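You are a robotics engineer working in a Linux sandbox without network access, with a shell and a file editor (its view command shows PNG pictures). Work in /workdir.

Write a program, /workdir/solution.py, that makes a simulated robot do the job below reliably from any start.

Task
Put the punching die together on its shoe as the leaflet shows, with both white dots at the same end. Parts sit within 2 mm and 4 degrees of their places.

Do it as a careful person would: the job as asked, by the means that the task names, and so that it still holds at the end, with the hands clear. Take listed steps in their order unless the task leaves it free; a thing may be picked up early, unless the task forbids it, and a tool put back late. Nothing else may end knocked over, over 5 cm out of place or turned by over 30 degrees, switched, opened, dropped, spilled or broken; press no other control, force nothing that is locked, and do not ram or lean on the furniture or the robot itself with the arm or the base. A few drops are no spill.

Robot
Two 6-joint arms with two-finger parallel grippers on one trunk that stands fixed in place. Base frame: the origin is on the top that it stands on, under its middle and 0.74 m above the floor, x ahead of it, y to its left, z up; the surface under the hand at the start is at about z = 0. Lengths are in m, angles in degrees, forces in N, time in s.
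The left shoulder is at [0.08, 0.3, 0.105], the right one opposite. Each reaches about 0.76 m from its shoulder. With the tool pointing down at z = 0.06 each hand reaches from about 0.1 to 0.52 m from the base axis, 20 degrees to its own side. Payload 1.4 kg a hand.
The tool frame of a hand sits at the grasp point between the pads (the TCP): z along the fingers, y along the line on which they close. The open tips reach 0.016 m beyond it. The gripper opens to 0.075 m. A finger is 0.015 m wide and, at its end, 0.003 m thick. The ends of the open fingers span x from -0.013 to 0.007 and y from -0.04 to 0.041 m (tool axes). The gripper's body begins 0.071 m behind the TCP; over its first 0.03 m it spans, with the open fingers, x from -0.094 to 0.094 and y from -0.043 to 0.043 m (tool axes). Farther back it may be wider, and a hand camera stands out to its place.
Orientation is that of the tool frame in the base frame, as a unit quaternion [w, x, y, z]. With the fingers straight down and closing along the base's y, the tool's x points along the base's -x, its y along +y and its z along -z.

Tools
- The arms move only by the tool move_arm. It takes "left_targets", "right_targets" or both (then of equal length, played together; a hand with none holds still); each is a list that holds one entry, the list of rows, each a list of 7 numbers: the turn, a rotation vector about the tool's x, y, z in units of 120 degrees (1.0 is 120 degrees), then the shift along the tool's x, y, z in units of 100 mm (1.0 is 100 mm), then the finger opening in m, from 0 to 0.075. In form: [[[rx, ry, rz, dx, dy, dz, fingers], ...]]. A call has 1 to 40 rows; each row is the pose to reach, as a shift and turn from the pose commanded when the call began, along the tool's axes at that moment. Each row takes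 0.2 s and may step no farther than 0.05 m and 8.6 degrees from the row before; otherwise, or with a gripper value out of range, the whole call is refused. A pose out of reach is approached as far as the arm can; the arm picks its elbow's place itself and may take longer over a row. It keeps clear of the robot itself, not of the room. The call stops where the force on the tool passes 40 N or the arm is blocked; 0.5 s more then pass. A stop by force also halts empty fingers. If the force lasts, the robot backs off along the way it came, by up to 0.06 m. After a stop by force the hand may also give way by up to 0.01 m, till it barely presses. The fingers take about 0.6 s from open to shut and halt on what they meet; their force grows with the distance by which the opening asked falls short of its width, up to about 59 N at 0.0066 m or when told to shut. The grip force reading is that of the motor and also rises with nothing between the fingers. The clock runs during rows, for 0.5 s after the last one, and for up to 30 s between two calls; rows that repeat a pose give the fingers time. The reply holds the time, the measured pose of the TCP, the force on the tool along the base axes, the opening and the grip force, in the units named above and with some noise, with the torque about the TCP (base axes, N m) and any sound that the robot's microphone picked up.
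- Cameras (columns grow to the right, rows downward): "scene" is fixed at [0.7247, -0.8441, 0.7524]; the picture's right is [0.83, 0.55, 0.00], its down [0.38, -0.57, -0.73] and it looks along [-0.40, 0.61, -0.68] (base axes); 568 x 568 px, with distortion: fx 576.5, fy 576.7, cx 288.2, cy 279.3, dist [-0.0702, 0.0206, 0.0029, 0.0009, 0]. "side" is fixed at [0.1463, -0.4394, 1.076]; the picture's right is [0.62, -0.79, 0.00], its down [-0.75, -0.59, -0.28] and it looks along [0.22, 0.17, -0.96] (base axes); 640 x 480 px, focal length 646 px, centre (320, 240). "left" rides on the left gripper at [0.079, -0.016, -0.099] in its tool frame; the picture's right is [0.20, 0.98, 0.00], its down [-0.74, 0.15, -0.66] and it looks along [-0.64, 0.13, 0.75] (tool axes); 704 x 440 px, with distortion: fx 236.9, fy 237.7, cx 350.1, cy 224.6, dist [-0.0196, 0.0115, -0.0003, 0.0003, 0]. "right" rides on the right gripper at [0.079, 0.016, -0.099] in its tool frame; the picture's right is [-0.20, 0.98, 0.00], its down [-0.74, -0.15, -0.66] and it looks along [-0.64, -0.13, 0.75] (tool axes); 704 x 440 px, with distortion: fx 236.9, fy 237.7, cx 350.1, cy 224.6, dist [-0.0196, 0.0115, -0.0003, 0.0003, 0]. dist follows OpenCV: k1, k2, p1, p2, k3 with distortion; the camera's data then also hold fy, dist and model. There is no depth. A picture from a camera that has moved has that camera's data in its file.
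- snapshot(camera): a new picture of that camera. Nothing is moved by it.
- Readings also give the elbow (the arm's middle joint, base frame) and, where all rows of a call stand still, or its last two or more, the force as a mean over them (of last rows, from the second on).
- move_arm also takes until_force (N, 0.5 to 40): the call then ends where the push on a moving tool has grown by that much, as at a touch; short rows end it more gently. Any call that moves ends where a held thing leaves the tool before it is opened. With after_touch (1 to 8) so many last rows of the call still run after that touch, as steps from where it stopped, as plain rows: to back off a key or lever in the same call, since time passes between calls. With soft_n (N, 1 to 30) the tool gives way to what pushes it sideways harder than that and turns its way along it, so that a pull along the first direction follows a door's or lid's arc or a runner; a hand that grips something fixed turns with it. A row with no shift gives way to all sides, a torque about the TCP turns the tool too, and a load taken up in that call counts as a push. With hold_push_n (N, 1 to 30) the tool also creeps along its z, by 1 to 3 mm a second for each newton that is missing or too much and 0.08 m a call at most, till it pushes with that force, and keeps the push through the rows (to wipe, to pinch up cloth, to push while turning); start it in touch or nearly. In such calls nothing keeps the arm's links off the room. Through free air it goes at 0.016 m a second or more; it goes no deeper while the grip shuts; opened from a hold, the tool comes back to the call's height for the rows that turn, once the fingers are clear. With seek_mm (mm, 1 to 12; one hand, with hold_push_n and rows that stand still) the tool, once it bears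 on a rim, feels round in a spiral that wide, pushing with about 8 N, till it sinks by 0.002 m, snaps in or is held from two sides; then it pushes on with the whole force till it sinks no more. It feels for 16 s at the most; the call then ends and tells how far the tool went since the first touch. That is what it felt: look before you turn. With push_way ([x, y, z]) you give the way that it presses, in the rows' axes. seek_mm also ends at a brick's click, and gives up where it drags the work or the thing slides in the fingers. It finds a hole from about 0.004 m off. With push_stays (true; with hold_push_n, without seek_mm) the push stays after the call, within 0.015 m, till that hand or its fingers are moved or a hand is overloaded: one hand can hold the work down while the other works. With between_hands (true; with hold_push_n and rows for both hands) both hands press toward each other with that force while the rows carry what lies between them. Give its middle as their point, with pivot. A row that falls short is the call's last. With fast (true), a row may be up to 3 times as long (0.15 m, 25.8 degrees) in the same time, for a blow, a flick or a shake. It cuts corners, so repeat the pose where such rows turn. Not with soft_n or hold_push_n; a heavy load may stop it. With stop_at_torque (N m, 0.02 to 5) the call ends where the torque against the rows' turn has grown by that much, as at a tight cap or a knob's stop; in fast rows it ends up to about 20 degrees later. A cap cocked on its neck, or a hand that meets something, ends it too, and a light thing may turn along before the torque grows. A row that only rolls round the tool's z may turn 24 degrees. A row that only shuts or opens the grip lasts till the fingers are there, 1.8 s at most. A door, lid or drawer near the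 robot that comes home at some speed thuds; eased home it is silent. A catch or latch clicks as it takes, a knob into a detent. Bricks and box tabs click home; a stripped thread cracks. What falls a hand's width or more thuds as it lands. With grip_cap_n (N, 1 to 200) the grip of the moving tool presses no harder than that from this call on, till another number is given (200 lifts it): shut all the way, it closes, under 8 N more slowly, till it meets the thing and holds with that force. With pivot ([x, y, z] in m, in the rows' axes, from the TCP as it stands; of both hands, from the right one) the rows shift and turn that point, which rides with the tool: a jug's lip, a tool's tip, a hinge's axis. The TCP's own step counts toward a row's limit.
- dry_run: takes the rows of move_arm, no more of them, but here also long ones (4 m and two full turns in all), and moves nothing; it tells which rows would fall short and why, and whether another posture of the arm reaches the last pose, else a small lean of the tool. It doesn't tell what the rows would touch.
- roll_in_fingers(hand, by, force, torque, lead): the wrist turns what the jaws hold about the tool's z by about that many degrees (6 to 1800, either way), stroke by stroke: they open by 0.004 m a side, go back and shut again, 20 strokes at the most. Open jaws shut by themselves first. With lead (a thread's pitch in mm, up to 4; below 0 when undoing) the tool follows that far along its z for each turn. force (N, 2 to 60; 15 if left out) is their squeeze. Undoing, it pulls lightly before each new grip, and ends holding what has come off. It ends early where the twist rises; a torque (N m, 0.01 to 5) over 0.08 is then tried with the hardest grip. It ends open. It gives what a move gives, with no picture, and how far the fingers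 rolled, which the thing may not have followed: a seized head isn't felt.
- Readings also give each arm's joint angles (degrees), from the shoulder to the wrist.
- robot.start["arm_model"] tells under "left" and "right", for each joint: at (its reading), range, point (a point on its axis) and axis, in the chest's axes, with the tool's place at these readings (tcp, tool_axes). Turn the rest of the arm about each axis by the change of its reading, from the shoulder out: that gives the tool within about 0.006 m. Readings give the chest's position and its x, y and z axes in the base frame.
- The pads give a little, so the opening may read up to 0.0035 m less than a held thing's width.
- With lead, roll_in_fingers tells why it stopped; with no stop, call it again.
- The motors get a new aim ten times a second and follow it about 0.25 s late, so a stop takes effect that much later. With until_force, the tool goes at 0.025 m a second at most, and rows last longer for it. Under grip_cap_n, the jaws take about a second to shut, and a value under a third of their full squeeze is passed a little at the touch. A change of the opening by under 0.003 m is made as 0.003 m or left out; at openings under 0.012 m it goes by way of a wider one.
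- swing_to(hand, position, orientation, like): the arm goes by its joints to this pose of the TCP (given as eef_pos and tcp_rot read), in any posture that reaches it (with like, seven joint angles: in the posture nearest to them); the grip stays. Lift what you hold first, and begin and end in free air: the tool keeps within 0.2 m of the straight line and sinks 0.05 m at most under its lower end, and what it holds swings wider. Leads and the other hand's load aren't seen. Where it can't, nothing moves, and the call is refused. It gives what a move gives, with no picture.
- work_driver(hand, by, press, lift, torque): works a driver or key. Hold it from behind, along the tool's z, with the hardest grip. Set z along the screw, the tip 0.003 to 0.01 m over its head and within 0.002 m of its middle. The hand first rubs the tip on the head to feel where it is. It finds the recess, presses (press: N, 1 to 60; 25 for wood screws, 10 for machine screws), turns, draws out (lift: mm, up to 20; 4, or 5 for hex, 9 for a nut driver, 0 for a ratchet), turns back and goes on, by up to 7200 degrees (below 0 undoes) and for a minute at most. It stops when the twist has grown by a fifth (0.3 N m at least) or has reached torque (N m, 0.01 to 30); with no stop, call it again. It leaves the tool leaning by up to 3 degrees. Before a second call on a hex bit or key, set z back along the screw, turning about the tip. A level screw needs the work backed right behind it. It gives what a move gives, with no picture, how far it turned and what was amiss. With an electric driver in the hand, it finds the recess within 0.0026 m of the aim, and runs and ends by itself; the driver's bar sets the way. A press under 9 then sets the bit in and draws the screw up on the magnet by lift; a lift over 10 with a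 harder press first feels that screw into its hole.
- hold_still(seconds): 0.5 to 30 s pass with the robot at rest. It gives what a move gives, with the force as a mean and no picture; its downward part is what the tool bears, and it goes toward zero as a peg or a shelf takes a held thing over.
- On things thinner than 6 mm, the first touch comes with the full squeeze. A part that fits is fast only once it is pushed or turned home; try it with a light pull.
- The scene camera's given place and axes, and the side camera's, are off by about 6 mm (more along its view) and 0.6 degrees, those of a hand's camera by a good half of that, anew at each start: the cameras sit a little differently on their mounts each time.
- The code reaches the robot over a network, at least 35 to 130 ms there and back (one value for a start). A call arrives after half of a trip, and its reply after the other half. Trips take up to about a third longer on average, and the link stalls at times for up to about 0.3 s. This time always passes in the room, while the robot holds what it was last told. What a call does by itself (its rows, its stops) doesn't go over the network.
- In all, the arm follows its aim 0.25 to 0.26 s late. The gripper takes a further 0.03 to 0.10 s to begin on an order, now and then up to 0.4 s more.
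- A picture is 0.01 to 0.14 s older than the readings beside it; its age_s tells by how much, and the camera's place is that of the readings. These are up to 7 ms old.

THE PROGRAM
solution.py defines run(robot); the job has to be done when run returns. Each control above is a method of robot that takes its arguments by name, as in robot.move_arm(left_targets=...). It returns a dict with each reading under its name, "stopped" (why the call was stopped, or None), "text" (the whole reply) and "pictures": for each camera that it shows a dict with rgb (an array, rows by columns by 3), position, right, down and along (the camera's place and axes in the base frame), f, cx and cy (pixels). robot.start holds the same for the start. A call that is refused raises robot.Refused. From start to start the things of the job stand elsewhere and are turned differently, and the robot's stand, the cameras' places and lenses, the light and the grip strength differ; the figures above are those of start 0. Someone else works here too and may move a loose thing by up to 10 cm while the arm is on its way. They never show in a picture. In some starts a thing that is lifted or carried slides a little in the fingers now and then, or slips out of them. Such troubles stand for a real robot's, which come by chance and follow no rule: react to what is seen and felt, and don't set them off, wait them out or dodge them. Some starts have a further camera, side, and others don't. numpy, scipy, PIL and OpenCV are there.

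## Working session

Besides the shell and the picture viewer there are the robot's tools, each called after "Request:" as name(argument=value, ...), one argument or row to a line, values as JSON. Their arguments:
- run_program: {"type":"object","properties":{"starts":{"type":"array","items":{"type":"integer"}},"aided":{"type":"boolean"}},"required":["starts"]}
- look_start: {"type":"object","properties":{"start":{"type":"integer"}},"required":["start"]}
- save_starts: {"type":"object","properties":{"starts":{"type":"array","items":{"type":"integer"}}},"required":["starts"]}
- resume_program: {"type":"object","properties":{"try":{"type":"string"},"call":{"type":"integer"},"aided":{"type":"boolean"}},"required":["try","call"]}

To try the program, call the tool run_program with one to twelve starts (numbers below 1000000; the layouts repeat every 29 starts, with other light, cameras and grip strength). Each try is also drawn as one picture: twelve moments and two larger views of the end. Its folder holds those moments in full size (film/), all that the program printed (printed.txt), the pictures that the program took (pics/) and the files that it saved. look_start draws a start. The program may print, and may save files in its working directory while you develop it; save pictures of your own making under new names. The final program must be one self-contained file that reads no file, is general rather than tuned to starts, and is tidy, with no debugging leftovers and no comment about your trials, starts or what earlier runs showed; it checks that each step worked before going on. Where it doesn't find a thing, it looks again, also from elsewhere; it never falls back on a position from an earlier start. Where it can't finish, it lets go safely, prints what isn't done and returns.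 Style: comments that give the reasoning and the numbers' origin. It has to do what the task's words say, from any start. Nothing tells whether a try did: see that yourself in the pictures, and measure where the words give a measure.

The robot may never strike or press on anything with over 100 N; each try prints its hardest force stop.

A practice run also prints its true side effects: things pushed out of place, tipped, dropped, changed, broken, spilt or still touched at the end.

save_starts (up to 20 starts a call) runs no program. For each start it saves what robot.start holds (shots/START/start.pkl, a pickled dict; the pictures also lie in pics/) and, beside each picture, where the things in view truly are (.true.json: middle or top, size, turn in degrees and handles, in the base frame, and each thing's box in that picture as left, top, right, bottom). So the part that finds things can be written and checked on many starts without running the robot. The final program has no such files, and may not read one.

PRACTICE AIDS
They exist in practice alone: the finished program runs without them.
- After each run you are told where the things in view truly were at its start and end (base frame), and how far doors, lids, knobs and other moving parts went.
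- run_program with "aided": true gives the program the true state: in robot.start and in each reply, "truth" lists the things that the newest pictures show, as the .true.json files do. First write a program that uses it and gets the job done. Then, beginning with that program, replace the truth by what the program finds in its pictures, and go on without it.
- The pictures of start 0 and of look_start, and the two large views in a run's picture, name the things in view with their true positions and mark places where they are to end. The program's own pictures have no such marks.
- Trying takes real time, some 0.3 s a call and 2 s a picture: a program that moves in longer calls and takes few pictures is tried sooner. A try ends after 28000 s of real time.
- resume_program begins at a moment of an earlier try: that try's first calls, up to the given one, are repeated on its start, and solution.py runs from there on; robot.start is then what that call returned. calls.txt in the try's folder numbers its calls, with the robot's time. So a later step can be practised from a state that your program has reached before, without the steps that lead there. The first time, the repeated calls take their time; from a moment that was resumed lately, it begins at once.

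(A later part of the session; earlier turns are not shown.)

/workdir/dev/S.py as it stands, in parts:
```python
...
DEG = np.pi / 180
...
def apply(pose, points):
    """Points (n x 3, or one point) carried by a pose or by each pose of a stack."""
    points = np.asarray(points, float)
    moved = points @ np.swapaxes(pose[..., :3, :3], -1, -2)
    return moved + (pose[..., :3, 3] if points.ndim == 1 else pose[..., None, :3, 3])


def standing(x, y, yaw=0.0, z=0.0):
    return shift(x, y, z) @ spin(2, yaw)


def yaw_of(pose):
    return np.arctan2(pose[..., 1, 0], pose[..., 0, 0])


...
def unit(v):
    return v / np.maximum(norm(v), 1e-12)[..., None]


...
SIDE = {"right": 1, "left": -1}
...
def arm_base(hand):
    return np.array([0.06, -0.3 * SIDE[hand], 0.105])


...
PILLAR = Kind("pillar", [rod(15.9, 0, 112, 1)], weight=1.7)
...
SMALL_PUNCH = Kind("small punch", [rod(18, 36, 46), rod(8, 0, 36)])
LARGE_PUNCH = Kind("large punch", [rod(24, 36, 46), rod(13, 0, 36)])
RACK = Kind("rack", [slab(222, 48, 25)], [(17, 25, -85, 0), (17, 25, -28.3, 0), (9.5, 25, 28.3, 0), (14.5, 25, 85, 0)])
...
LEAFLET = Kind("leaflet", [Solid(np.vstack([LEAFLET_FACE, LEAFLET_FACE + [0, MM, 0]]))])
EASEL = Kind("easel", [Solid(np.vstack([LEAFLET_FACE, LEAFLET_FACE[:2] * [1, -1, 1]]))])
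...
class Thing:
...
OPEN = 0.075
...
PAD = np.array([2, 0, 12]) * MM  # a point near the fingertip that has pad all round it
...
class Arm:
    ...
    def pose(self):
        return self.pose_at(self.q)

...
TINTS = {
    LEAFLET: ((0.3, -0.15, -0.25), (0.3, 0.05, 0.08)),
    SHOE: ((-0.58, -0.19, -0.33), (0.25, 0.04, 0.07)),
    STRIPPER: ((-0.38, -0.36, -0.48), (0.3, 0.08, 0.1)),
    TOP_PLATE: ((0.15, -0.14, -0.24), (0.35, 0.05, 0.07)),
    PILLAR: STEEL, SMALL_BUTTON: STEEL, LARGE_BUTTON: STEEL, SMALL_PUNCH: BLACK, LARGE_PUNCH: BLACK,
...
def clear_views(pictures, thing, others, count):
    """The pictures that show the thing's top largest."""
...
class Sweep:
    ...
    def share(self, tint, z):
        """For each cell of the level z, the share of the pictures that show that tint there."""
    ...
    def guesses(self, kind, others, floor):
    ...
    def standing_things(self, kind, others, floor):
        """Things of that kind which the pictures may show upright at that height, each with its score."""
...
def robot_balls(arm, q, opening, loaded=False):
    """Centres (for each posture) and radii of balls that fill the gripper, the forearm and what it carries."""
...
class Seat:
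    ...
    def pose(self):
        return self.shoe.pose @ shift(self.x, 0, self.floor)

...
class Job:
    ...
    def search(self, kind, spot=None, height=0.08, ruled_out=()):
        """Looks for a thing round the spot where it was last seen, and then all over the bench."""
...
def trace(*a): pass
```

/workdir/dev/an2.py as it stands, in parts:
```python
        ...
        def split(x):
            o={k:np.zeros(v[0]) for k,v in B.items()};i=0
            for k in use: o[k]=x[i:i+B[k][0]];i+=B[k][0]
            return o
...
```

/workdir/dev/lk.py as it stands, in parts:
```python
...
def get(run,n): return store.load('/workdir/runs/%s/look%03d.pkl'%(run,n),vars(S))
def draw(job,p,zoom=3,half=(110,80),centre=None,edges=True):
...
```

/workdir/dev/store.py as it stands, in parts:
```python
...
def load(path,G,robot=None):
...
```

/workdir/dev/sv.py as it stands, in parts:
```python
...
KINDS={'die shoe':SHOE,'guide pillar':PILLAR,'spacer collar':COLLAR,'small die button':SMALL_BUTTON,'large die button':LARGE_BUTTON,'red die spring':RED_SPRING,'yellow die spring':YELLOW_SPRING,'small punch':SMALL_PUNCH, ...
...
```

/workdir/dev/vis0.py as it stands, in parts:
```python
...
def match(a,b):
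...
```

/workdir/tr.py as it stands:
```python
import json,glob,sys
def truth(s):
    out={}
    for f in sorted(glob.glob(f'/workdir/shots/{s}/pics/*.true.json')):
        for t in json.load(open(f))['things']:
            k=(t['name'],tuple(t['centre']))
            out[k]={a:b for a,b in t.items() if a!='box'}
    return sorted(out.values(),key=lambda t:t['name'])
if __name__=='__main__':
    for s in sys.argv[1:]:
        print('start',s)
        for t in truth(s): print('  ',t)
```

```bash
cd /workdir && awk '$1>=312 && $1<=364' runs/023_start305/trace.txt | sed 's/doubt.*//; s/eq \[[^]]*\]//' | cut -c1-150
```

```text
312  travel right [72 -11 123 58 -36 -72] err [1.2 -0.4 -0.9] bias [0.0 -0.3 0.2 0.1 -0.1 -0.0]
313  look grain 651 links 25 own [0.19 -0.09 -0.09] [-0.5 -0.5 -0.8]
313   fit loose small punch sup 0.44 n 105 x [0.0 0.0 -0.0] [2.1 -0.0 -0.6] -0.25 
314  down  z67.1 rtz [-1.3 -1.5 -2.4] turn [-0.0 -0.1 0.0]  Fz 2
315  glide z48.3 rtz [0.1 0.0 -1.0] turn [0.0 0.2 -0.1]  Fz 2
316  push  z43.6 rtz [-0.0 0.5 0.2] turn [0.1 0.2 0.0]  Fz 2
317   note width 16.5 of 18.0
318  look grain 527 links 30 own [0.13 -0.01 -0.07] [-0.3 -0.4 -0.4]
318   fit loose small punch sup 0.31 n 104 x [0.0 -0.0 -0.0] [0.3 -1.6 -0.3] -0.13 
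318   held off (tool axes) [-0.2 -0.2 0.0] [-2.5 0.7 2.4]
319  glide z34.0 rtz [-1.2 -1.0 2.1] turn [-0.1 -0.2 0.1]  Fz -2
321  travel right [17 1 104 40 -1 3] err [0.2 2.1 2.2] bias [0.1 -0.1 0.0 0.1 -0.1 0.2]
322  look grain 801 links 320 own [0.03 0.22 -0.04] [1.0 0.4 -0.7]
322   note slid 1 small punch [-0.6 -0.3 -0.0] [2.6 -0.2 -0.8] ev [54 55 45] sup 0.72 n 102
322   fit assembly shoe sup 0.66 n 528 x [-0.0 0.0 -0.0] [0.4 -0.1 -0.4] -0.03 
322   fit guide red spring sup 0.85 n 79 x [-0.0 0.0 -0.0] [0.0 0.0 -0.0] -0.10 
323  down  z79.0 rtz [1.0 -0.2 0.2] turn [-0.1 -0.1 -0.1]  Fz 2
324  look grain 795 links 251 own [-0.09 0.14 -0.07] [0.3 -0.2 0.1]
324   inhand 0 small punch [-0.2 -0.2 -0.0] [-0.1 0.1 -0.1] ev [61 59 49] sup 0.75 n 103
324   fit assembly shoe sup 0.65 n 577 x [-0.0 -0.0 0.1] [-0.6 -0.2 -0.8] -0.02 
324   fit guide red spring sup 0.88 n 68 x [-0.0 0.0 -0.0] [0.0 0.1 -0.0] -0.08 
325  down  z77.5 rtz [-0.1 1.2 -1.1] turn [0.2 0.0 0.1]  Fz 0
326  down  z77.5 rtz [-0.2 1.8 -0.7] turn [0.0 0.2 0.0]  Fz 2
327  down  z77.5 rtz [0.1 0.9 -1.2] turn [-0.1 0.2 0.3]  Fz -4
328  push  z72.5 rtz [0.9 -0.8 -0.3] turn [0.0 -0.0 -0.0]  Fz 2
329  push  z67.0 rtz [0.6 -0.6 -0.2] turn [0.0 0.0 0.0]  Fz 2
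329   note try 0 offset [0. 0.] tried [ 1.13 -0.54] lag -0.2
330  push  z57.0 rtz [0.3 -0.1 -0.6] turn [0.1 -0.0 -0.1]  Fz 2
331  down  z51.0 rtz [1.9 -0.1 0.6] turn [0.2 -0.3 0.2]  Fz -1
332  look grain 787 links 236 own [-0.06 0.01 0.06] [-0.3 0.1 -0.1]
332   inhand 0 small punch [0.0 -0.3 -0.0] [-0.1 0.2 -0.2] ev [33 25 17] sup 0.76 n 53
332   fit assembly shoe sup 0.63 n 665 x [-0.1 -0.1 0.1] [0.2 0.3 -0.5] 0.00 
332   fit guide stripper plate sup 0.65 n 160 x [-0.0 -0.0 -0.1] [0.2 -0.1 -0.0] -0.04 
333  down  z49.5 rtz [0.2 0.4 0.3] turn [0.2 0.0 -0.2]  Fz 3
334  push  z44.5 rtz [0.5 0.5 0.2] turn [0.2 -0.1 -0.2]  Fz 4
335  push  z39.0 rtz [7.4 -0.1 4.0] turn [0.5 -1.5 -0.3]  Fz 5
335   note try 0 offset [0. 0.] tried [0.36 0.67] lag 4.0
336  look grain 814 links 245 own [-0.12 -0.14 0.05] [-0.1 0.8 0.1]
336   inhand 0 small punch [-0.0 0.1 -0.0] [0.2 0.1 0.5] ev [17 10 9] sup 0.58 n 40
336   fit assembly shoe sup 0.58 n 687 x [0.0 0.0 -0.1] [0.0 -0.4 -0.5] -0.05 
336   fit guide stripper plate sup 0.68 n 160 x [-0.0 0.0 0.0] [-0.0 0.0 -0.0] -0.03 
336   note depth [1.25] off [7.49 1.63]
337  down  z51.0 rtz [-0.6 0.4 0.3] turn [-0.0 0.0 0.1]  Fz 3
338  look grain 787 links 267 own [0.01 -0.09 0.01] [0.0 0.4 -0.3]
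338   inhand 0 small punch [-0.0 0.1 -0.0] [0.0 0.0 0.0] ev [29 24 18] sup 0.70 n 52
338   fit assembly shoe sup 0.63 n 670 x [0.0 -0.0 0.0] [0.4 0.1 -0.4] -0.04 
338   fit guide stripper plate sup 0.64 n 168 x [-0.0 0.0 -0.0] [-0.0 0.0 -0.0] -0.01 
339  down  z49.5 rtz [-0.1 0.2 0.8] turn [0.1 -0.1 0.1]  Fz 2
340  push  z44.5 rtz [2.2 -0.2 2.1] turn [0.2 -0.5 -0.0]  Fz 6
341  push  z39.0 rtz [8.3 -0.3 4.4] turn [0.5 -1.7 -0.0]  Fz 7
341   note try 1 offset [-0.3  -0.15] tried [1.83 0.28] lag 4.4
342  look grain 793 links 256 own [-0.16 -0.02 0.03] [0.2 0.5 0.1]
342   note slid 1 small punch [0.0 -0.2 -0.0] [-2.6 0.1 2.6] ev [8 16 14] sup 0.54 n 48
342   fit assembly shoe sup 0.56 n 689 x [-0.0 -0.0 0.0] [-0.2 -0.0 -0.4] -0.11 
342   fit guide stripper plate sup 0.63 n 161 x [0.0 0.0 0.0] [0.0 0.0 -0.0] -0.02 
342   note depth [-1.14] off [5.97 2.27]
343  down  z51.0 rtz [0.0 -0.8 -0.7] turn [-0.1 0.2 0.2]  Fz 2
344  look grain 793 links 240 own [-0.10 0.03 -0.01] [0.1 -0.4 -0.4]
344   inhand 0 small punch [-0.0 0.1 -0.0] [-0.1 0.0 -0.3] ev [19 5 13] sup 0.53 n 51
344   fit assembly shoe sup 0.59 n 679 x [-0.1 0.0 0.0] [-0.2 0.0 -0.6] -0.02 
344   fit guide stripper plate sup 0.62 n 166 x [-0.0 0.0 -0.0] [0.0 -0.0 -0.0] -0.00 
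345  down  z49.5 rtz [-0.5 -0.1 -0.5] turn [-0.1 0.3 -0.2]  Fz -0
346  push  z44.5 rtz [4.8 -0.1 2.0] turn [0.1 -0.9 -0.3]  Fz 2
347  push  z39.0 rtz [11.0 -1.0 5.0] turn [0.6 -2.3 -0.4]  Fz 6
347   note try 2 offset [-0.3  -0.15] tried [4.36 1.18] lag 5.0
348  look grain 744 links 342 own [-0.22 -0.09 0.00] [0.1 0.2 0.2]
348   inhand 0 small punch [-0.0 -0.1 -0.0] [-0.1 0.0 -0.0] ev [16 15 3] sup 0.53 n 43
348   fit assembly shoe sup 0.60 n 664 x [-0.1 0.0 -0.0] [-0.3 -0.3 -0.7] 0.03 
348   fit guide stripper plate sup 0.64 n 156 x [-0.0 0.0 -0.0] [0.0 -0.0 0.0] 0.04 
348   note depth [0.87] off [10.96  2.09]
349  down  z51.0 rtz [-0.1 -0.4 -1.0] turn [0.1 0.0 -0.0]  Fz 2
350  look grain 792 links 278 own [-0.02 0.01 0.01] [-0.3 -0.1 -0.3]
350   inhand 0 small punch [-0.1 0.1 0.0] [-0.1 -0.0 -0.3] ev [17 9 10] sup 0.48 n 51
350   fit assembly shoe sup 0.58 n 675 x [-0.1 -0.0 0.1] [0.3 0.4 -0.4] -0.06 
350   fit guide stripper plate sup 0.64 n 165 x [-0.0 0.0 0.0] [0.1 0.0 -0.0] -0.03 
351  down  z49.5 rtz [0.1 0.2 0.1] turn [0.1 -0.1 0.2]  Fz 4
352  push  z44.5 rtz [2.3 -0.2 0.9] turn [0.2 -0.6 0.2]  Fz 3
353  push  z39.0 rtz [6.2 0.1 3.6] turn [0.3 -1.3 0.1]  Fz 7
353   note try 3 offset [-0.3  -0.15] tried [1.91 0.35] lag 3.6
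354  look grain 719 links 240 own [-0.12 -0.00 0.07] [-0.3 0.6 -0.1]
354   inhand 0 small punch [-0.0 0.0 -0.0] [-0.1 0.1 -0.4] ev [18 13 5] sup 0.58 n 42
354   fit assembly shoe sup 0.59 n 688 x [-0.1 0.0 -0.1] [-0.1 -0.3 -0.5] -0.05 
354   fit guide stripper plate sup 0.66 n 162 x [-0.0 0.0 0.0] [0.0 0.0 -0.0] -0.01 
354   note depth [2.17] off [5.9  1.83]
355  push  z37.1 rtz [7.8 0.1 5.6] turn [0.4 -1.7 0.1]  Fz 6
356  push  z47.7 rtz [1.0 -0.6 0.5] turn [-0.0 -0.1 -0.1]  Fz -4
357  look grain 781 links 265 own [0.02 0.02 -0.03] [0.2 -0.7 -0.4]
357   inhand 0 small punch [-0.1 -0.0 -0.0] [0.1 0.1 0.0] ev [20 15 1] sup 0.56 n 49
357   fit assembly shoe sup 0.56 n 685 x [-0.1 0.0 0.0] [0.1 0.1 -0.3] -0.07 
357   fit guide stripper plate sup 0.58 n 165 x [0.0 0.0 -0.0] [-0.0 0.0 -0.0] -0.03 
358  push  z37.1 rtz [3.4 -0.8 1.4] turn [0.1 -0.7 -0.0]  Fz 5
359  press -1 z81.9 F [-4 -1 -3] lag [-0.2 -0.0 0.2 -0.4 -0.2 -0.0]
360  press -1 z85.0 F [-4 -1 -2] lag [-0.0 -0.1 0.5 -0.5 0.0 0.0]
362  glide z133.0 rtz [-0.3 0.5 1.3] turn [0.1 -0.2 0.1]  Fz -2
363  look grain 798 links 277 own [0.08 -0.10 -0.05] [0.0 -0.1 0.0]
363   fit assembly shoe sup 0.59 n 525 x [-0.0 0.0 -0.0] [0.3 -0.3 -0.4] -0.01 
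363   fit best 0 of 1 small punch sup 0.22 n 53 x [0.0 0.1 -0.0] [0.0 -0.0 0.7] -0.02 
363   fit best 0 of 10 small punch sup 0.22 n 53 x [0.0 0.1 -0.0] [0.0 -0.0 0.7] -0.02 
363   note proud 0.7 lean 0.1 support 0.22
363 TROUBLE the small punch is not where it was | width 26.4 tool [423 -187 146]
364  look grain 0 links 277 own [0.00 0.00 0.00] [0.0 0.0 0.0]
```

```bash
cd /workdir/dev && python3 lk.py 023_start305 332 336 338 354 357 363
```

```text
(no output)
```

View /workdir/v/a.png

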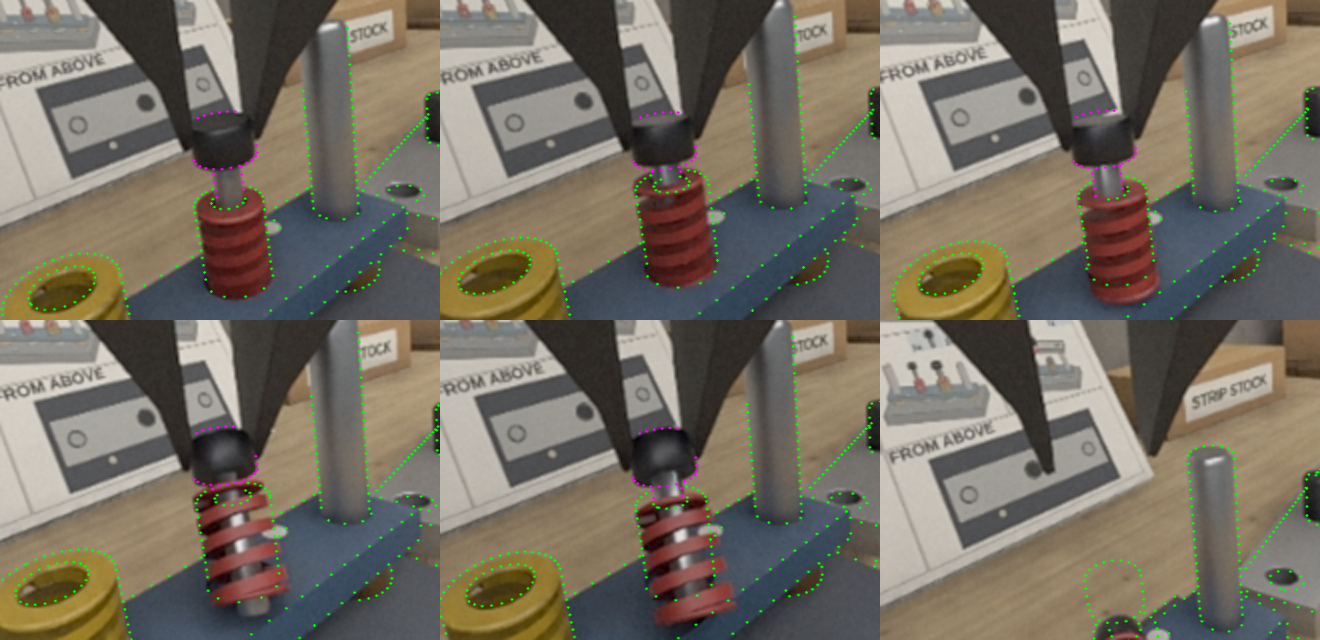

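```bash
cd /workdir && awk '$1>=128 && $1<=175' runs/023_start303/trace.txt | grep -v "look grain\|fit assembly" | sed 's/doubt.*//; s/eq \[[^]]*\]//' | cut -c1-150; cd dev; ls ../runs/023_start303 | grep look | tr '\n' ' ' | tail -c 200
```

```text
128  down  z130.6 rtz [-0.3 -0.7 -0.7] turn [0.0 -0.1 -0.2]  Fz 4
129  glide z98.3 rtz [-1.1 0.3 -1.0] turn [0.0 0.1 -0.2]  Fz 3
130  push  z93.5 rtz [0.9 -0.5 0.0] turn [-0.1 -0.1 0.1]  Fz -3
131   note width 15.1 of 15.9
132   fit loose pillar sup 0.51 n 100 x [-0.0 -0.0 -0.0] [0.3 0.3 0.1] 0.04 
132   held off (tool axes) [0.2 -0.0 -0.3] [-0.6 -0.3 0.8]
133  glide z39.5 rtz [0.4 -0.6 2.2] turn [-0.1 -0.0 0.2]  Fz -7
134  travel left [-19 15 84 59 2 3] err [0.7 -1.5 0.7] bias [0.0 -0.0 0.0 -0.1 -0.0 -0.0]
135   inhand 0 pillar [-0.2 -0.4 -0.0] [0.1 0.1 0.1] ev [75 72 60] sup 0.66 n 145
136  down  z29.0 rtz [2.7 -0.6 1.6] turn [-0.1 -0.5 -0.1]  Fz -6
137   inhand 0 pillar [-0.1 -0.1 -0.0] [-0.0 0.0 0.0] ev [74 71 48] sup 0.66 n 145
138  down  z27.5 rtz [0.1 -0.7 -0.7] turn [-0.2 0.1 -0.1]  Fz -5
139  push  z22.5 rtz [-0.3 -0.3 1.4] turn [-0.2 0.1 -0.1]  Fz 3
140  push  z17.0 rtz [1.7 -0.5 5.4] turn [-0.4 -0.5 -0.0]  Fz 11
140   note try 0 offset [0. 0.] tried [-0.37 -0.19] lag 5.4
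141   inhand 0 pillar [0.0 0.6 -0.0] [-0.2 0.0 0.1] ev [62 52 46] sup 0.58 n 146
141   note depth [0.37] off [ 0.22 -1.14]
142  down  z29.0 rtz [-0.9 -0.1 -0.4] turn [0.0 0.3 0.0]  Fz 1
143   inhand 0 pillar [-0.1 0.4 0.0] [-0.2 -0.0 0.0] ev [63 62 45] sup 0.58 n 147
144  down  z27.5 rtz [-0.1 0.1 -0.7] turn [-0.1 -0.0 0.1]  Fz 1
145  push  z22.5 rtz [-0.6 -0.1 0.7] turn [-0.1 -0.0 0.1]  Fz 2
146  push  z17.0 rtz [-0.8 -0.6 5.0] turn [-0.2 -0.4 -0.0]  Fz 10
146   note try 1 offset [0.3 0. ] tried [-0.28  0.07] lag 5.0
147   inhand 0 pillar [-0.0 0.5 0.0] [-0.2 -0.0 0.0] ev [59 56 33] sup 0.55 n 147
147   note depth [0.15] off [-0.95  1.46]
148  down  z29.0 rtz [-0.5 0.2 -0.2] turn [0.1 0.1 -0.1]  Fz 1
149   inhand 0 pillar [0.0 0.1 0.0] [-0.0 -0.0 0.0] ev [70 68 54] sup 0.63 n 147
150  down  z27.5 rtz [-0.4 0.5 0.1] turn [0.1 -0.1 -0.1]  Fz 1
151  push  z22.5 rtz [0.6 1.3 0.7] turn [0.0 -0.2 0.0]  Fz 0
152  push  z17.0 rtz [0.5 0.5 -1.0] turn [-0.0 -0.2 0.0]  Fz 1
152   note try 2 offset [ 0.75 -0.15] tried [1.77 0.86] lag -1.0
153  push  z3.5 rtz [1.2 0.0 1.0] turn [0.0 -0.3 -0.0]  Fz 1
154  push  z3.5 rtz [1.3 -0.1 1.0] turn [0.0 -0.3 -0.0]  Fz 2
155  press -1 z92.9 F [1 0 -1] lag [0.0 -0.1 -0.0 -0.2 0.0 -0.0]
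156  press -1 z92.9 F [1 1 -2] lag [-0.0 -0.0 -0.0 -0.2 0.0 -0.0]
158  glide z127.9 rtz [0.7 -0.3 -0.1] turn [-0.0 -0.1 -0.1]  Fz -3
159   fit best 0 of 1 pillar sup 0.63 n 136 x [0.0 0.2 0.0] [0.1 0.1 -0.1] -0.02 
159   note proud -0.1 lean 0.2 support 0.63
159 CHECKPOINT
159 PLAN pillar 74 at [0.570 0.397] left cost 1.6 pitch 25 drop 0  t 335
160  travel left [11 42 40 71 -0 -1] err [-0.3 1.9 -0.2] bias [-0.0 -0.0 -0.1 0.1 -0.1 -0.1]
161   fit loose pillar sup 0.65 n 120 x [-0.0 -0.0 0.0] [0.2 -1.5 -0.0] -0.01 
162  down  z130.8 rtz [0.3 0.1 0.3] turn [-0.0 0.1 0.2]  Fz 2
163  glide z98.5 rtz [-0.4 -0.4 -0.3] turn [-0.1 0.1 0.1]  Fz -4
164  push  z93.7 rtz [-0.4 0.1 -1.0] turn [-0.1 0.1 0.2]  Fz 3
165   note width 15.1 of 15.9
166   fit loose pillar sup 0.62 n 83 x [-0.0 -0.0 -0.0] [3.4 1.9 0.6] 0.08 
166   held off (tool axes) [-0.1 0.0 -0.3] [4.5 -0.9 0.4]
167  glide z41.3 rtz [-2.1 -0.3 -2.5] turn [-0.2 0.4 0.3]  Fz 2
168  travel left [-42 1 101 51 1 0] err [9.9 -1.3 7.9] bias [-0.0 0.4 -0.0 1.5 1.3 -0.5]
169   note slid 1 pillar [0.6 0.2 0.0] [-3.3 -0.2 9.3] ev [68 68 33] sup 0.69 n 132
170  push  z46.7 rtz [24.5 7.6 10.2] turn [-1.8 -4.3 0.1]  Fz 15
170 TROUBLE the pillar binds | width 14.8 tool [338 63 146]
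173  glide z39.0 rtz [38.3 3.3 16.0] turn [-4.1 -6.0 -0.2]  Fz 16
173 CHECKPOINT
173 Traceback (most recent call last):
094.pkl look096.pkl look100.pkl look125.pkl look127.pkl look132.pkl look135.pkl look137.pkl look141.pkl look143.pkl look147.pkl look149.pkl look159.pkl look161.pkl look166.pkl look169.pkl look171.pkl 
```

```bash
cd /workdir/dev && cat > x3.py <<'E'
from lk import *
ims=[]
for n in (137,166,169,171):
    job,p,_=get('023_start303',n)
    ims.append(draw(job,p,2,(110,130),apply(p.tool,PAD+[0.01,0,.03])))
cv2.imwrite('/workdir/v/a.png',np.hstack(ims[1:])[...,::-1])
E
python3 x3.py; sed -n 166,171p ../runs/023_start303/calls.txt | cut -c1-200
```

```text
166 307.1 s snapshot
167 309.9 s move_arm
168 314.9 s move_arm
169 315.0 s snapshot
170 317.6 s move_arm
171 317.7 s snapshot
```

View /workdir/v/a.png

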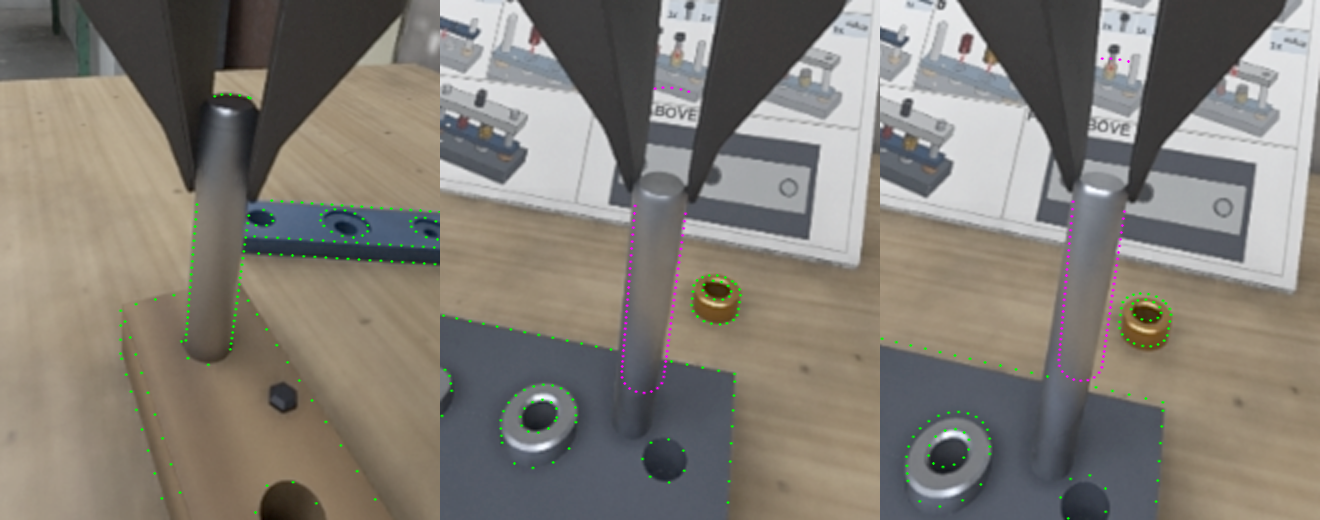

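```bash
cd /workdir
cat > dev/tries.py <<'E'
import sys,glob,re;sys.path[:0]=['/workdir/dev']
from lk import *
import collections
R=collections.defaultdict(list)
for d in sorted(sum((glob.glob('/workdir/runs/%s*'%a) for a in sys.argv[1:]),[])):
    run=d.split('/')[-1];kind=None;last=None;ent=0
    for l in open(d+'/trace.txt'):
        w=l.split()
        if not w or not w[0].isdigit(): continue
        if w[1]=='PLAN': kind=' '.join(w[2:4]) if not re.match(r'-?\d',w[3]) else w[2];ent=0;pitch=re.search(r'pitch (-?\d+)',l).group(1);slid=0
        if w[1]=='look': last=int(w[0])
        if 'note slid' in l: slid=1
        m=re.search(r'try (\d+) offset \[(.*)\] tried \[(.*)\] lag (\S+)',l)
        if m:
            n=int(m.group(1));t=np.array(m.group(3).split(),float)
            if n==0:
                ent+=1;job,p,_=get(run,last);s=unit((apply(p.tool,PAD)-p.eye)[:2]);R[kind.split()[-1]+str(ent)].append([run[-3:]+' p'+pitch+'S'*slid])
            R[kind.split()[-1]+str(ent)][-1].append('(%.1f,%.1f)%.0f'%(t@s,t[1]*s[0]-t[0]*s[1],float(m.group(4))))
for k,v in R.items():
    one=[x for x in v if len(x)==2];print(k,len(v),'first try:',' '.join(x[1] for x in one)[:330])
    for x in v:
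        if len(x)>2: print('    ',' '.join(x))
E
cd dev && python3 tries.py 019 020 021 023
```

```text
button1 19 first try: (0.4,0.5)3 (-0.3,0.0)3 (0.4,0.0)3 (0.5,-0.6)3 (-0.0,0.5)2 (0.3,-0.1)3 (0.5,0.1)2 (0.5,-0.7)2 (0.3,0.3)2 (-0.2,0.2)3 (-0.2,-0.0)2 (0.0,0.0)2 (0.2,-0.7)2 (0.9,-0.8)1 (0.6,-0.4)3 (-0.1,-0.9)2 (-0.1,-0.2)1
     291 p30S (0.5,-0.6)4 (0.2,0.0)2
     292 p10 (0.6,-0.8)6 (0.4,-0.1)2
pillar1 15 first try: (0.9,-0.5)-1 (-0.5,-0.9)1 (0.2,0.3)0 (0.5,-0.2)0 (0.5,1.3)1 (0.4,-0.4)-0 (-0.2,-0.2)2 (0.2,0.4)2 (0.4,0.5)-0 (0.9,0.9)0
     291 p10 (-0.9,0.3)5 (0.0,-0.4)-1
     291 p10S (25.5,5.3)11 (4.9,0.4)5
     303 p20 (-0.3,-0.3)5 (-0.3,-0.0)5 (1.4,1.4)-1
     306 p10 (-0.7,-0.1)6 (0.3,0.2)6 (-0.2,0.4)6 (0.7,0.6)4 (-0.1,-0.6)4 (-0.1,0.3)5 (1.1,0.3)1
     306 p10S (0.1,0.0)5 (-0.3,0.0)5 (0.5,0.1)-1
collar1 12 first try: (-0.2,-0.0)-1 (-0.2,0.3)-1 (-0.7,-0.1)-0 (-0.3,0.8)-0 (-0.2,0.2)1 (-0.3,0.2)-0 (0.3,1.2)2 (0.7,0.3)1 (-0.4,0.1)0 (-0.5,-0.2)-0 (-0.0,0.1)-0 (-0.3,0.1)-2
plate1 12 first try: (-0.2,-0.1)-1 (-0.2,0.8)-1 (-0.2,-0.5)-1 (0.8,0.2)0 (0.5,0.6)0 (-0.4,0.3)-0 (-0.5,0.6)-0 (-0.3,1.1)-1 (0.3,0.2)0 (0.1,-0.4)-0
     rt0 p25 (0.4,-0.1)4 (-0.7,0.2)3 (-0.3,0.1)4
     293 p10 (-0.3,-0.4)3 (0.6,0.1)5 (-0.3,0.6)3 (-0.8,-0.4)3 (0.7,0.3)6 (-0.8,-0.2)0
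spring1 12 first try: (-1.4,-0.2)1 (0.2,0.2)1 (0.3,-0.2)1 (0.4,0.4)1 (0.9,-0.2)1 (0.0,-0.3)2 (-0.4,-0.3)2 (-0.1,-0.3)2 (-0.3,-0.4)2
     293 p20 (-1.4,0.4)3 (0.1,0.1)2 (-0.3,0.0)3 (0.1,0.4)2
     302 p40 (0.5,-0.5)2 (2.7,0.7)5 (-0.6,0.5)2
     306 p10 (-0.2,-0.5)2 (-0.1,-0.6)3 (-0.3,-0.2)2 (-0.2,-0.0)2 (0.3,-1.0)3
punch1 11 first try: (-0.4,-0.2)-1 (-0.5,-0.2)-1 (-0.2,0.1)-0 (-0.1,-0.1)-0 (-0.0,0.6)-1 (0.7,0.4)0 (-1.9,-0.3)1 (0.8,0.2)-1 (1.0,-0.7)-0 (-0.4,-0.1)0 (0.2,0.1)-1
punch2 11 first try: (-0.1,-0.6)-0 (-0.1,-0.2)-0 (-0.1,-0.6)-1 (-0.1,0.4)1 (-1.0,-0.5)-0 (0.3,-0.4)-0 (0.6,-0.5)0 (0.1,0.0)-1
     293 p5 (0.2,0.4)5 (-0.4,-0.0)1
     302 p10 (-0.7,-0.5)5 (0.4,-0.0)-0
     305 p35S (0.5,0.6)4 (1.9,0.0)4 (4.5,0.5)5 (1.9,0.1)4
```

```bash
cd /workdir && for r in 023_start306 023_start302 021_start293 021_start292 023_start305 020_start0; do echo == $r; awk '/PLAN .*spring/{f=1} /PLAN small punch/{f=0} f' runs/$r/trace.txt | grep -E "held off|note (try|depth|proud|slid)" | sed 's/offset.*tried/tr/; s/note//; s/(tool axes)//; s/\(\.[0-9][0-9]\)[0-9]*/\1/g; s/  */ /g' | cut -c1-70 | paste -sd' ' | cut -c1-1100; done
```

```text
== 023_start306
300 held off [-0.2 0.1 -0.0] [0.3 -0.3 0.3] 308 try 0 tr [-0.33 -0.34] lag 1.9 309 depth [2.44] off [0.34 0.08] 315 proud 0.8 lean 0.2 support 0.81 322 held off [0.2 -0.0 0.0] [-0.3 -0.2 1.1] 330 try 0 tr [-0.55 -0.04] lag 2.4 331 depth [1.72] off [-0.31 0.29] 336 try 1 tr [-0.6 -0.1] lag 2.7 337 depth [1.65] off [0.14 0.54] 343 try 2 tr [-0.3 0.23] lag 2.3 344 depth [1.61] off [0.2 0.45] 349 try 3 tr [-0.09 0.15] lag 2.3 350 depth [1.49] off [0.18 0.45] 355 try 4 tr [-0.86 -0.68] lag 2.6 356 depth [2.18] off [ 0.23 -0.09] 362 proud 0.6 lean 0.5 support 0.88
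== 023_start302
301 held off [-0.2 -0.2 -0.2] [-0.7 0.4 0.7] 309 try 0 tr [ 0.04 -0.33] lag 1.6 310 depth [2.37] off [0.08 0.51] 316 proud 0.5 lean 0.3 support 0.84 323 held off [-0.1 -0.3 -0.2] [0.2 0.8 -0.5] 332 try 0 tr [ 0.53 -0.41] lag 1.8 333 slid 1 yellow spring [-0.0 0.0 0.0] [3.2 0.0 5.7] ev [15 21 3] sup 333 depth [-2.67] off [4.75 1.54] 335 slid 1 yellow spring [-0.0 -0.1 0.0] [-2.0 -0.0 -2.1] ev [14 15 -0 340 try 1 tr [2.65 0.93] lag 5.0 341 depth [-0.6] off [3.52 0.97] 343 slid 1 yellow spring [0.0 -0.0 -0.0] [-2.6 0.1 -3.5] ev [16 17 6]  348 try 2 tr [-0.62 0.48] lag 1.7 349 depth [2.24] off [0.32 0.43] 355 proud -0.1 lean 0.2 support 0.66
== 021_start293
308 held off [0.0 0.3 0.2] [2.3 0.3 2.6] 317 try 0 tr [0.83 0.39] lag 1.2 318 slid [ 0.04 -2.91 0. 0.11 0.1 0.61] 0.60 0.71 318 depth [2.76] off [1.3 2.07] 324 proud 0.2 lean 0.3 support 0.81 332 held off [-0.0 0.7 0.1] [4.3 0.5 0.9] 341 try 0 tr [-1.34 -0.6 ] lag 2.7 342 depth [0.69] off [-0.55 -0.03] 348 try 1 tr [0.07 0.14] lag 2.4 349 depth [0.7] off [0.09 1.56] 354 try 2 tr [-0.24 -0.18] lag 2.6 355 depth [0.72] off [0.21 0.97] 360 try 3 tr [-0.14 0.34] lag 1.7 361 depth [2.18] off [1.15 1.68] 367 proud 0.3 lean 0.3 support 0.82
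== 021_start292
260 held off [0.0 0.1 0.1] [1.4 0.4 0.1] 268 try 0 tr [ 0.38 -0.05] lag 1.2 269 depth [3.06] off [ 0.4 -0.01] 275 proud 0.2 lean 0.2 support 0.76 282 held off [-0.1 -0.0 0.3] [-0.9 0.3 0.3] 290 try 0 tr [-0.08 0.5 ] lag 1.1 291 depth [2.92] off [0.49 0.04] 297 proud 0.5 lean 0.2 support 0.77
== 023_start305
272 held off [-0.1 -0.1 0.2] [-1.1 0.2 -0.9] 280 try 0 tr [-0.24 -0.48] lag 1.9 281 depth [2.46] off [-0.33 0.01] 287 proud 0.2 lean 0.2 support 0.8 294 held off [-0.0 -0.0 -0.0] [-0.3 0.2 0.1] 303 try 0 tr [-0.1 -0.35] lag 1.6 304 depth [2.53] off [0.48 0.36] 310 proud 0.7 lean 0.2 support 0.73
== 020_start0
```

```bash
cd /workdir && ls runs/023_start304/film | head -20; awk '$1>=69 && $1<=77' runs/023_start304/trace.txt | grep -E "travel|STOP" | cut -c1-170; python3 -c "
import cv2,glob
f=sorted(glob.glob('runs/023_start304/film/*'))
a=cv2.imread(f[-1]);print(a.shape)
b=cv2.imread(sorted(glob.glob('shots/14/pics/*scene.png'))[0])
h=560;r=lambda i:cv2.resize(i,(int(i.shape[1]*h/i.shape[0]),h))
cv2.imwrite('v/a.png',cv2.hconcat([r(a),r(b)]))"
```

```text
00_0s.png
01_52s.png
02_103s.png
03_191s.png
04_326s.png
05_455s.png
06_740s.png
07_970s.png
08_1209s.png
09_1503s.png
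10_1765s.png
11_2150s.png
71  travel right [-41 -15 82 81 0 0] err [-0.5 0.3 -0.3] bias [-0.0 -0.1 0.2 -0.1 -0.0 -0.1]
73  travel right [-24 -15 82 81 -0 -0] err [-0.3 -0.3 -0.5] bias [-0.0 -0.1 0.2 -0.2 -0.1 -0.2]
75 STOPPED stopped in row 8 (right hand): the arm was blocked; the commanded pose is now the measured one | time_s: 188.5
(400, 640, 3)
```

View /workdir/v/a.png

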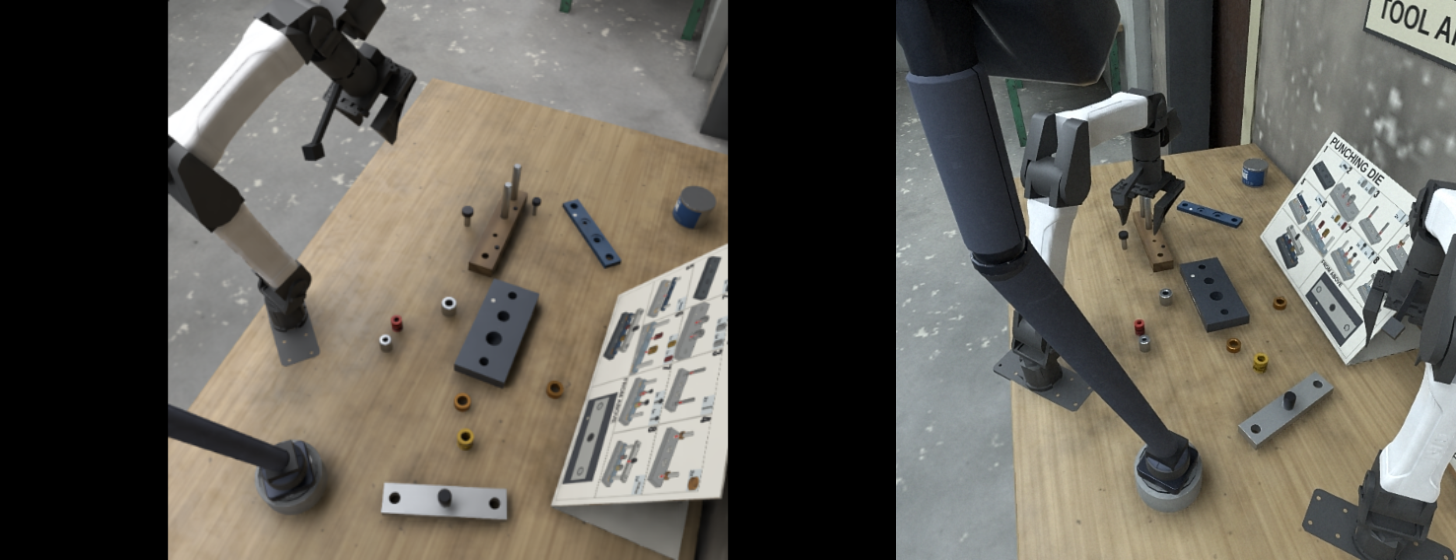

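```bash
cd /workdir/dev && cat > x3.py <<'E'
from lk import *
from tr import truth
for n in (76,152,228):
    job,p,_=get('023_start304',n);a=job.arms[0]
    L=[t for t in job.bench.things if t.kind is LEAFLET]
    print(n,a.q/DEG,[(t.pose[:2,3],yaw_of(t.pose)/DEG) for t in L],len(job.bench.fixed))
    t=[t for t in truth(14) if t['name']=='leaflet'][0];T=standing(*t['centre'][:2],t['yaw']*DEG)
    c,r=robot_balls(a,a.q,OPEN);loc=apply(inverse(T),c);i=np.argsort(-(loc[:,1]+r))[:3];print((loc[i]*1000).round(),r[i],i,len(r))
    c,r=robot_balls(a,a.aim,OPEN)
print(t)
job,p,_=get('023_start304',76);job2,p2,_=get('023_start304',74)
cv2.imwrite('/workdir/v/a.png',np.hstack([draw(job,p,1,(352,220)),draw(job2,p2,1,(352,220))])[...,::-1])
E
python3 x3.py; grep -m1 -A22 "75 STOPPED" ../runs/023_start304/trace.txt | grep -i "right_\|stopped" | cut -c1-150
```

```text
76 [-16.92   1.08  84.26  81.59  -1.88 -18.52] [(array([ 0.56, -0.1 ]), np.float64(-135.9798063710021))] 5
[[341.  98. 296.]
 [345.  95. 321.]
 [372.  94. 266.]] [0.01 0.01 0.01] [70 71 45] 89
152 [-17.13   1.01  83.97  82.07  -2.77 -19.71] [(array([ 0.57, -0.1 ]), np.float64(-135.7776267338052))] 7
[[341.  99. 297.]
 [372.  95. 267.]
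 [345.  96. 322.]] [0.01 0.01 0.01] [70 45 71] 89
228 [-17.95   0.71  83.16  82.25  -2.66 -16.99] [(array([ 0.57, -0.1 ]), np.float64(-135.8041645011618))] 9
[[349. 103. 302.]
 [353.  99. 328.]
 [379.  97. 272.]] [0.01 0.01 0.01] [70 71 45] 89
{'name': 'leaflet', 'centre': [0.564, -0.106, 0.133], 'size': [0.42, 0.193, 0.265], 'yaw': -136.0, 'tilt': 0, 'foot_top_z': [0.0, 0.265]}
75 STOPPED stopped in row 8 (right hand): the arm was blocked; the commanded pose is now the measured one | time_s: 188.5
75 TROUBLE stopped in row 8 (right hand): the arm was blocked; the commanded pose is now the measured one | width 74.9 tool [322 -382 204]
```

View /workdir/v/a.png

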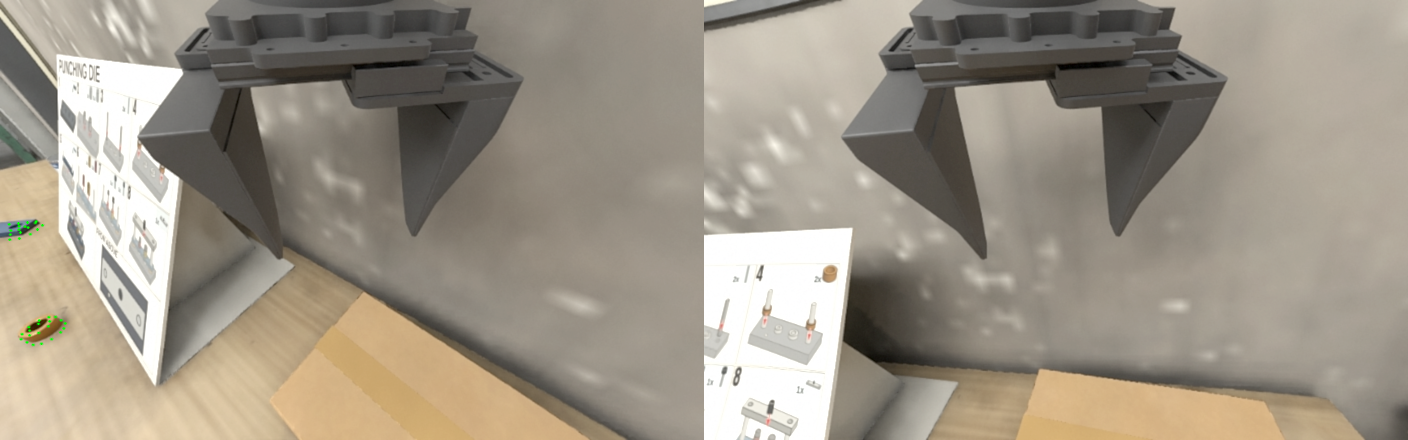

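```bash
cd /workdir/dev && cat > x3.py <<'E'
from sv import *
for l in range(29):
    T=truth(l);f=[t for t in T if t['name']=='leaflet'];P=[t for t in T if t['name']=='guide pillar']
    if not f or not P: print(l,'no');continue
    f=f[0];yaw=P[0]['yaw'];n=np.array([-np.sin(yaw*DEG),np.cos(yaw*DEG)]);L=standing(*f['centre'][:2],f['yaw']*DEG)
    back=(apply(L,EASEL.points)[:,:2]@n).max()
    other=[(t['name'][-4:],round(np.array(t['centre'][:2])@n,2)) for t in T if t['name'] in('strip stock carton','spotting blue tin')]
    parts=max(np.array(t['centre'][:2])@n for t in T if t['name'] in KINDS)
    b=max(arm_base(h)[:2]@n for h in SIDE)
    print(l,yaw,'jit',f['yaw']-yaw,'mid %.3f back %.3f parts %.2f base %.3f'%(L[:2,3]@n,back,parts,b),*['%s %.2f'%o for o in other])
E
python3 x3.py
```

```text
0 -45.0 jit -4.0 mid 0.436 back 0.547 parts 0.25 base 0.255  tin 0.48
1 -45.0 jit 1.0 mid 0.459 back 0.559 parts 0.33 base 0.255  tin 0.48
2 -45.0 jit 7.0 mid 0.424 back 0.544 parts 0.31 base 0.255  tin 0.48
3 -45.0 jit 3.0 mid 0.443 back 0.550 parts 0.28 base 0.255  tin 0.48
4 -45.0 jit -4.0 mid 0.444 back 0.554 parts 0.33 base 0.255  tin 0.48
5 -135.0 jit 1.0 mid 0.448 back 0.548 parts 0.28 base 0.255 rton 0.48
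6 -45.0 jit 1.0 mid 0.438 back 0.538 parts 0.35 base 0.255  tin 0.48
7 -135.0 jit -6.0 mid 0.435 back 0.552 parts 0.26 base 0.255 rton 0.48
8 no
9 -45.0 jit 0.0 mid 0.431 back 0.527 parts 0.25 base 0.255  tin 0.48
10 -90.0 jit 5.0 mid 0.598 back 0.712 parts 0.44 base 0.060  tin 0.63 rton 0.63
11 -45.0 jit 8.0 mid 0.437 back 0.561 parts 0.37 base 0.255  tin 0.48
12 -45.0 jit -1.0 mid 0.462 back 0.561 parts 0.32 base 0.255  tin 0.48
13 -135.0 jit -3.0 mid 0.460 back 0.567 parts 0.29 base 0.255 rton 0.48
14 -135.0 jit -1.0 mid 0.474 back 0.573 parts 0.32 base 0.255 rton 0.48
15 -45.0 jit 1.0 mid 0.459 back 0.559 parts 0.33 base 0.255  tin 0.48
16 -90.0 jit 4.0 mid 0.587 back 0.697 parts 0.42 base 0.060  tin 0.63 rton 0.63
17 -45.0 jit 4.0 mid 0.455 back 0.565 parts 0.33 base 0.255  tin 0.48
18 -135.0 jit -9.0 mid 0.443 back 0.570 parts 0.26 base 0.255 rton 0.48
19 -45.0 jit 0.0 mid 0.437 back 0.533 parts 0.35 base 0.255  tin 0.48
20 -45.0 jit -1.0 mid 0.438 back 0.537 parts 0.25 base 0.255  tin 0.48
21 -45.0 jit 2.0 mid 0.425 back 0.528 parts 0.37 base 0.255  tin 0.48
22 -45.0 jit -3.0 mid 0.461 back 0.568 parts 0.32 base 0.255  tin 0.48
23 -45.0 jit 6.0 mid 0.433 back 0.551 parts 0.32 base 0.255  tin 0.48
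24 -45.0 jit -6.0 mid 0.450 back 0.567 parts 0.23 base 0.255  tin 0.48
25 -45.0 jit -2.0 mid 0.462 back 0.565 parts 0.32 base 0.255  tin 0.48
26 -45.0 jit 4.0 mid 0.421 back 0.532 parts 0.28 base 0.255  tin 0.48
27 -45.0 jit 2.0 mid 0.436 back 0.540 parts 0.42 base 0.255  tin 0.48
28 -45.0 jit -1.0 mid 0.442 back 0.542 parts 0.26 base 0.255  tin 0.48
```

```bash
cd /workdir/dev && cat > x3.py <<'E'
from lk import *
job=store.load('/workdir/runs/022_start43/cp044.pkl',vars(S));P=job.calibration.pictures
sw=Sweep(P,(.4,.2),(.8,.6));others=job.bench.things
print([(t.kind.name,(t.pose[:2,3]*1000).round()) for t in others if t.kind in(RACK,PILLAR,LARGE_PUNCH)])
for pose,c in sw.guesses(SMALL_PUNCH,others,0): print(pose[:2,3],c)
print([(round(s,2),t.middle) for s,t in sw.standing_things(SMALL_PUNCH,others,0)])
t=Thing(SMALL_PUNCH,standing(.603,.356));V=clear_views(P,t,others,6)
job.bench.things=others+[t]
ims=[draw(job,p,5,(22,26),t.middle,False) for p in V]
sh=sw.share(TINTS[SMALL_PUNCH],.046)[75:127,55:99];print(sh.max())
ims.append(cv2.resize(np.dstack([np.clip(sh*255,0,255).astype(np.uint8)]*3),(220,260)))
cv2.imwrite('/workdir/v/a.png',np.hstack(ims)[...,::-1])
E
python3 x3.py
```

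```text
[('large punch', array([451., 387.])), ('pillar', array([563., 400.])), ('pillar', array([522., 360.])), ('rack', array([503., 340.]))]
[0.44 0.39] 0.37734523
[0.59 0.36] 0.16000426
[0.4  0.22] 0.10773575
[(np.float64(0.26), array([0.45, 0.39, 0.02])), (np.float64(0.36), array([0.59, 0.36, 0.02])), (np.float64(0.02), array([0.4 , 0.22, 0.02]))]
0.41107592
```

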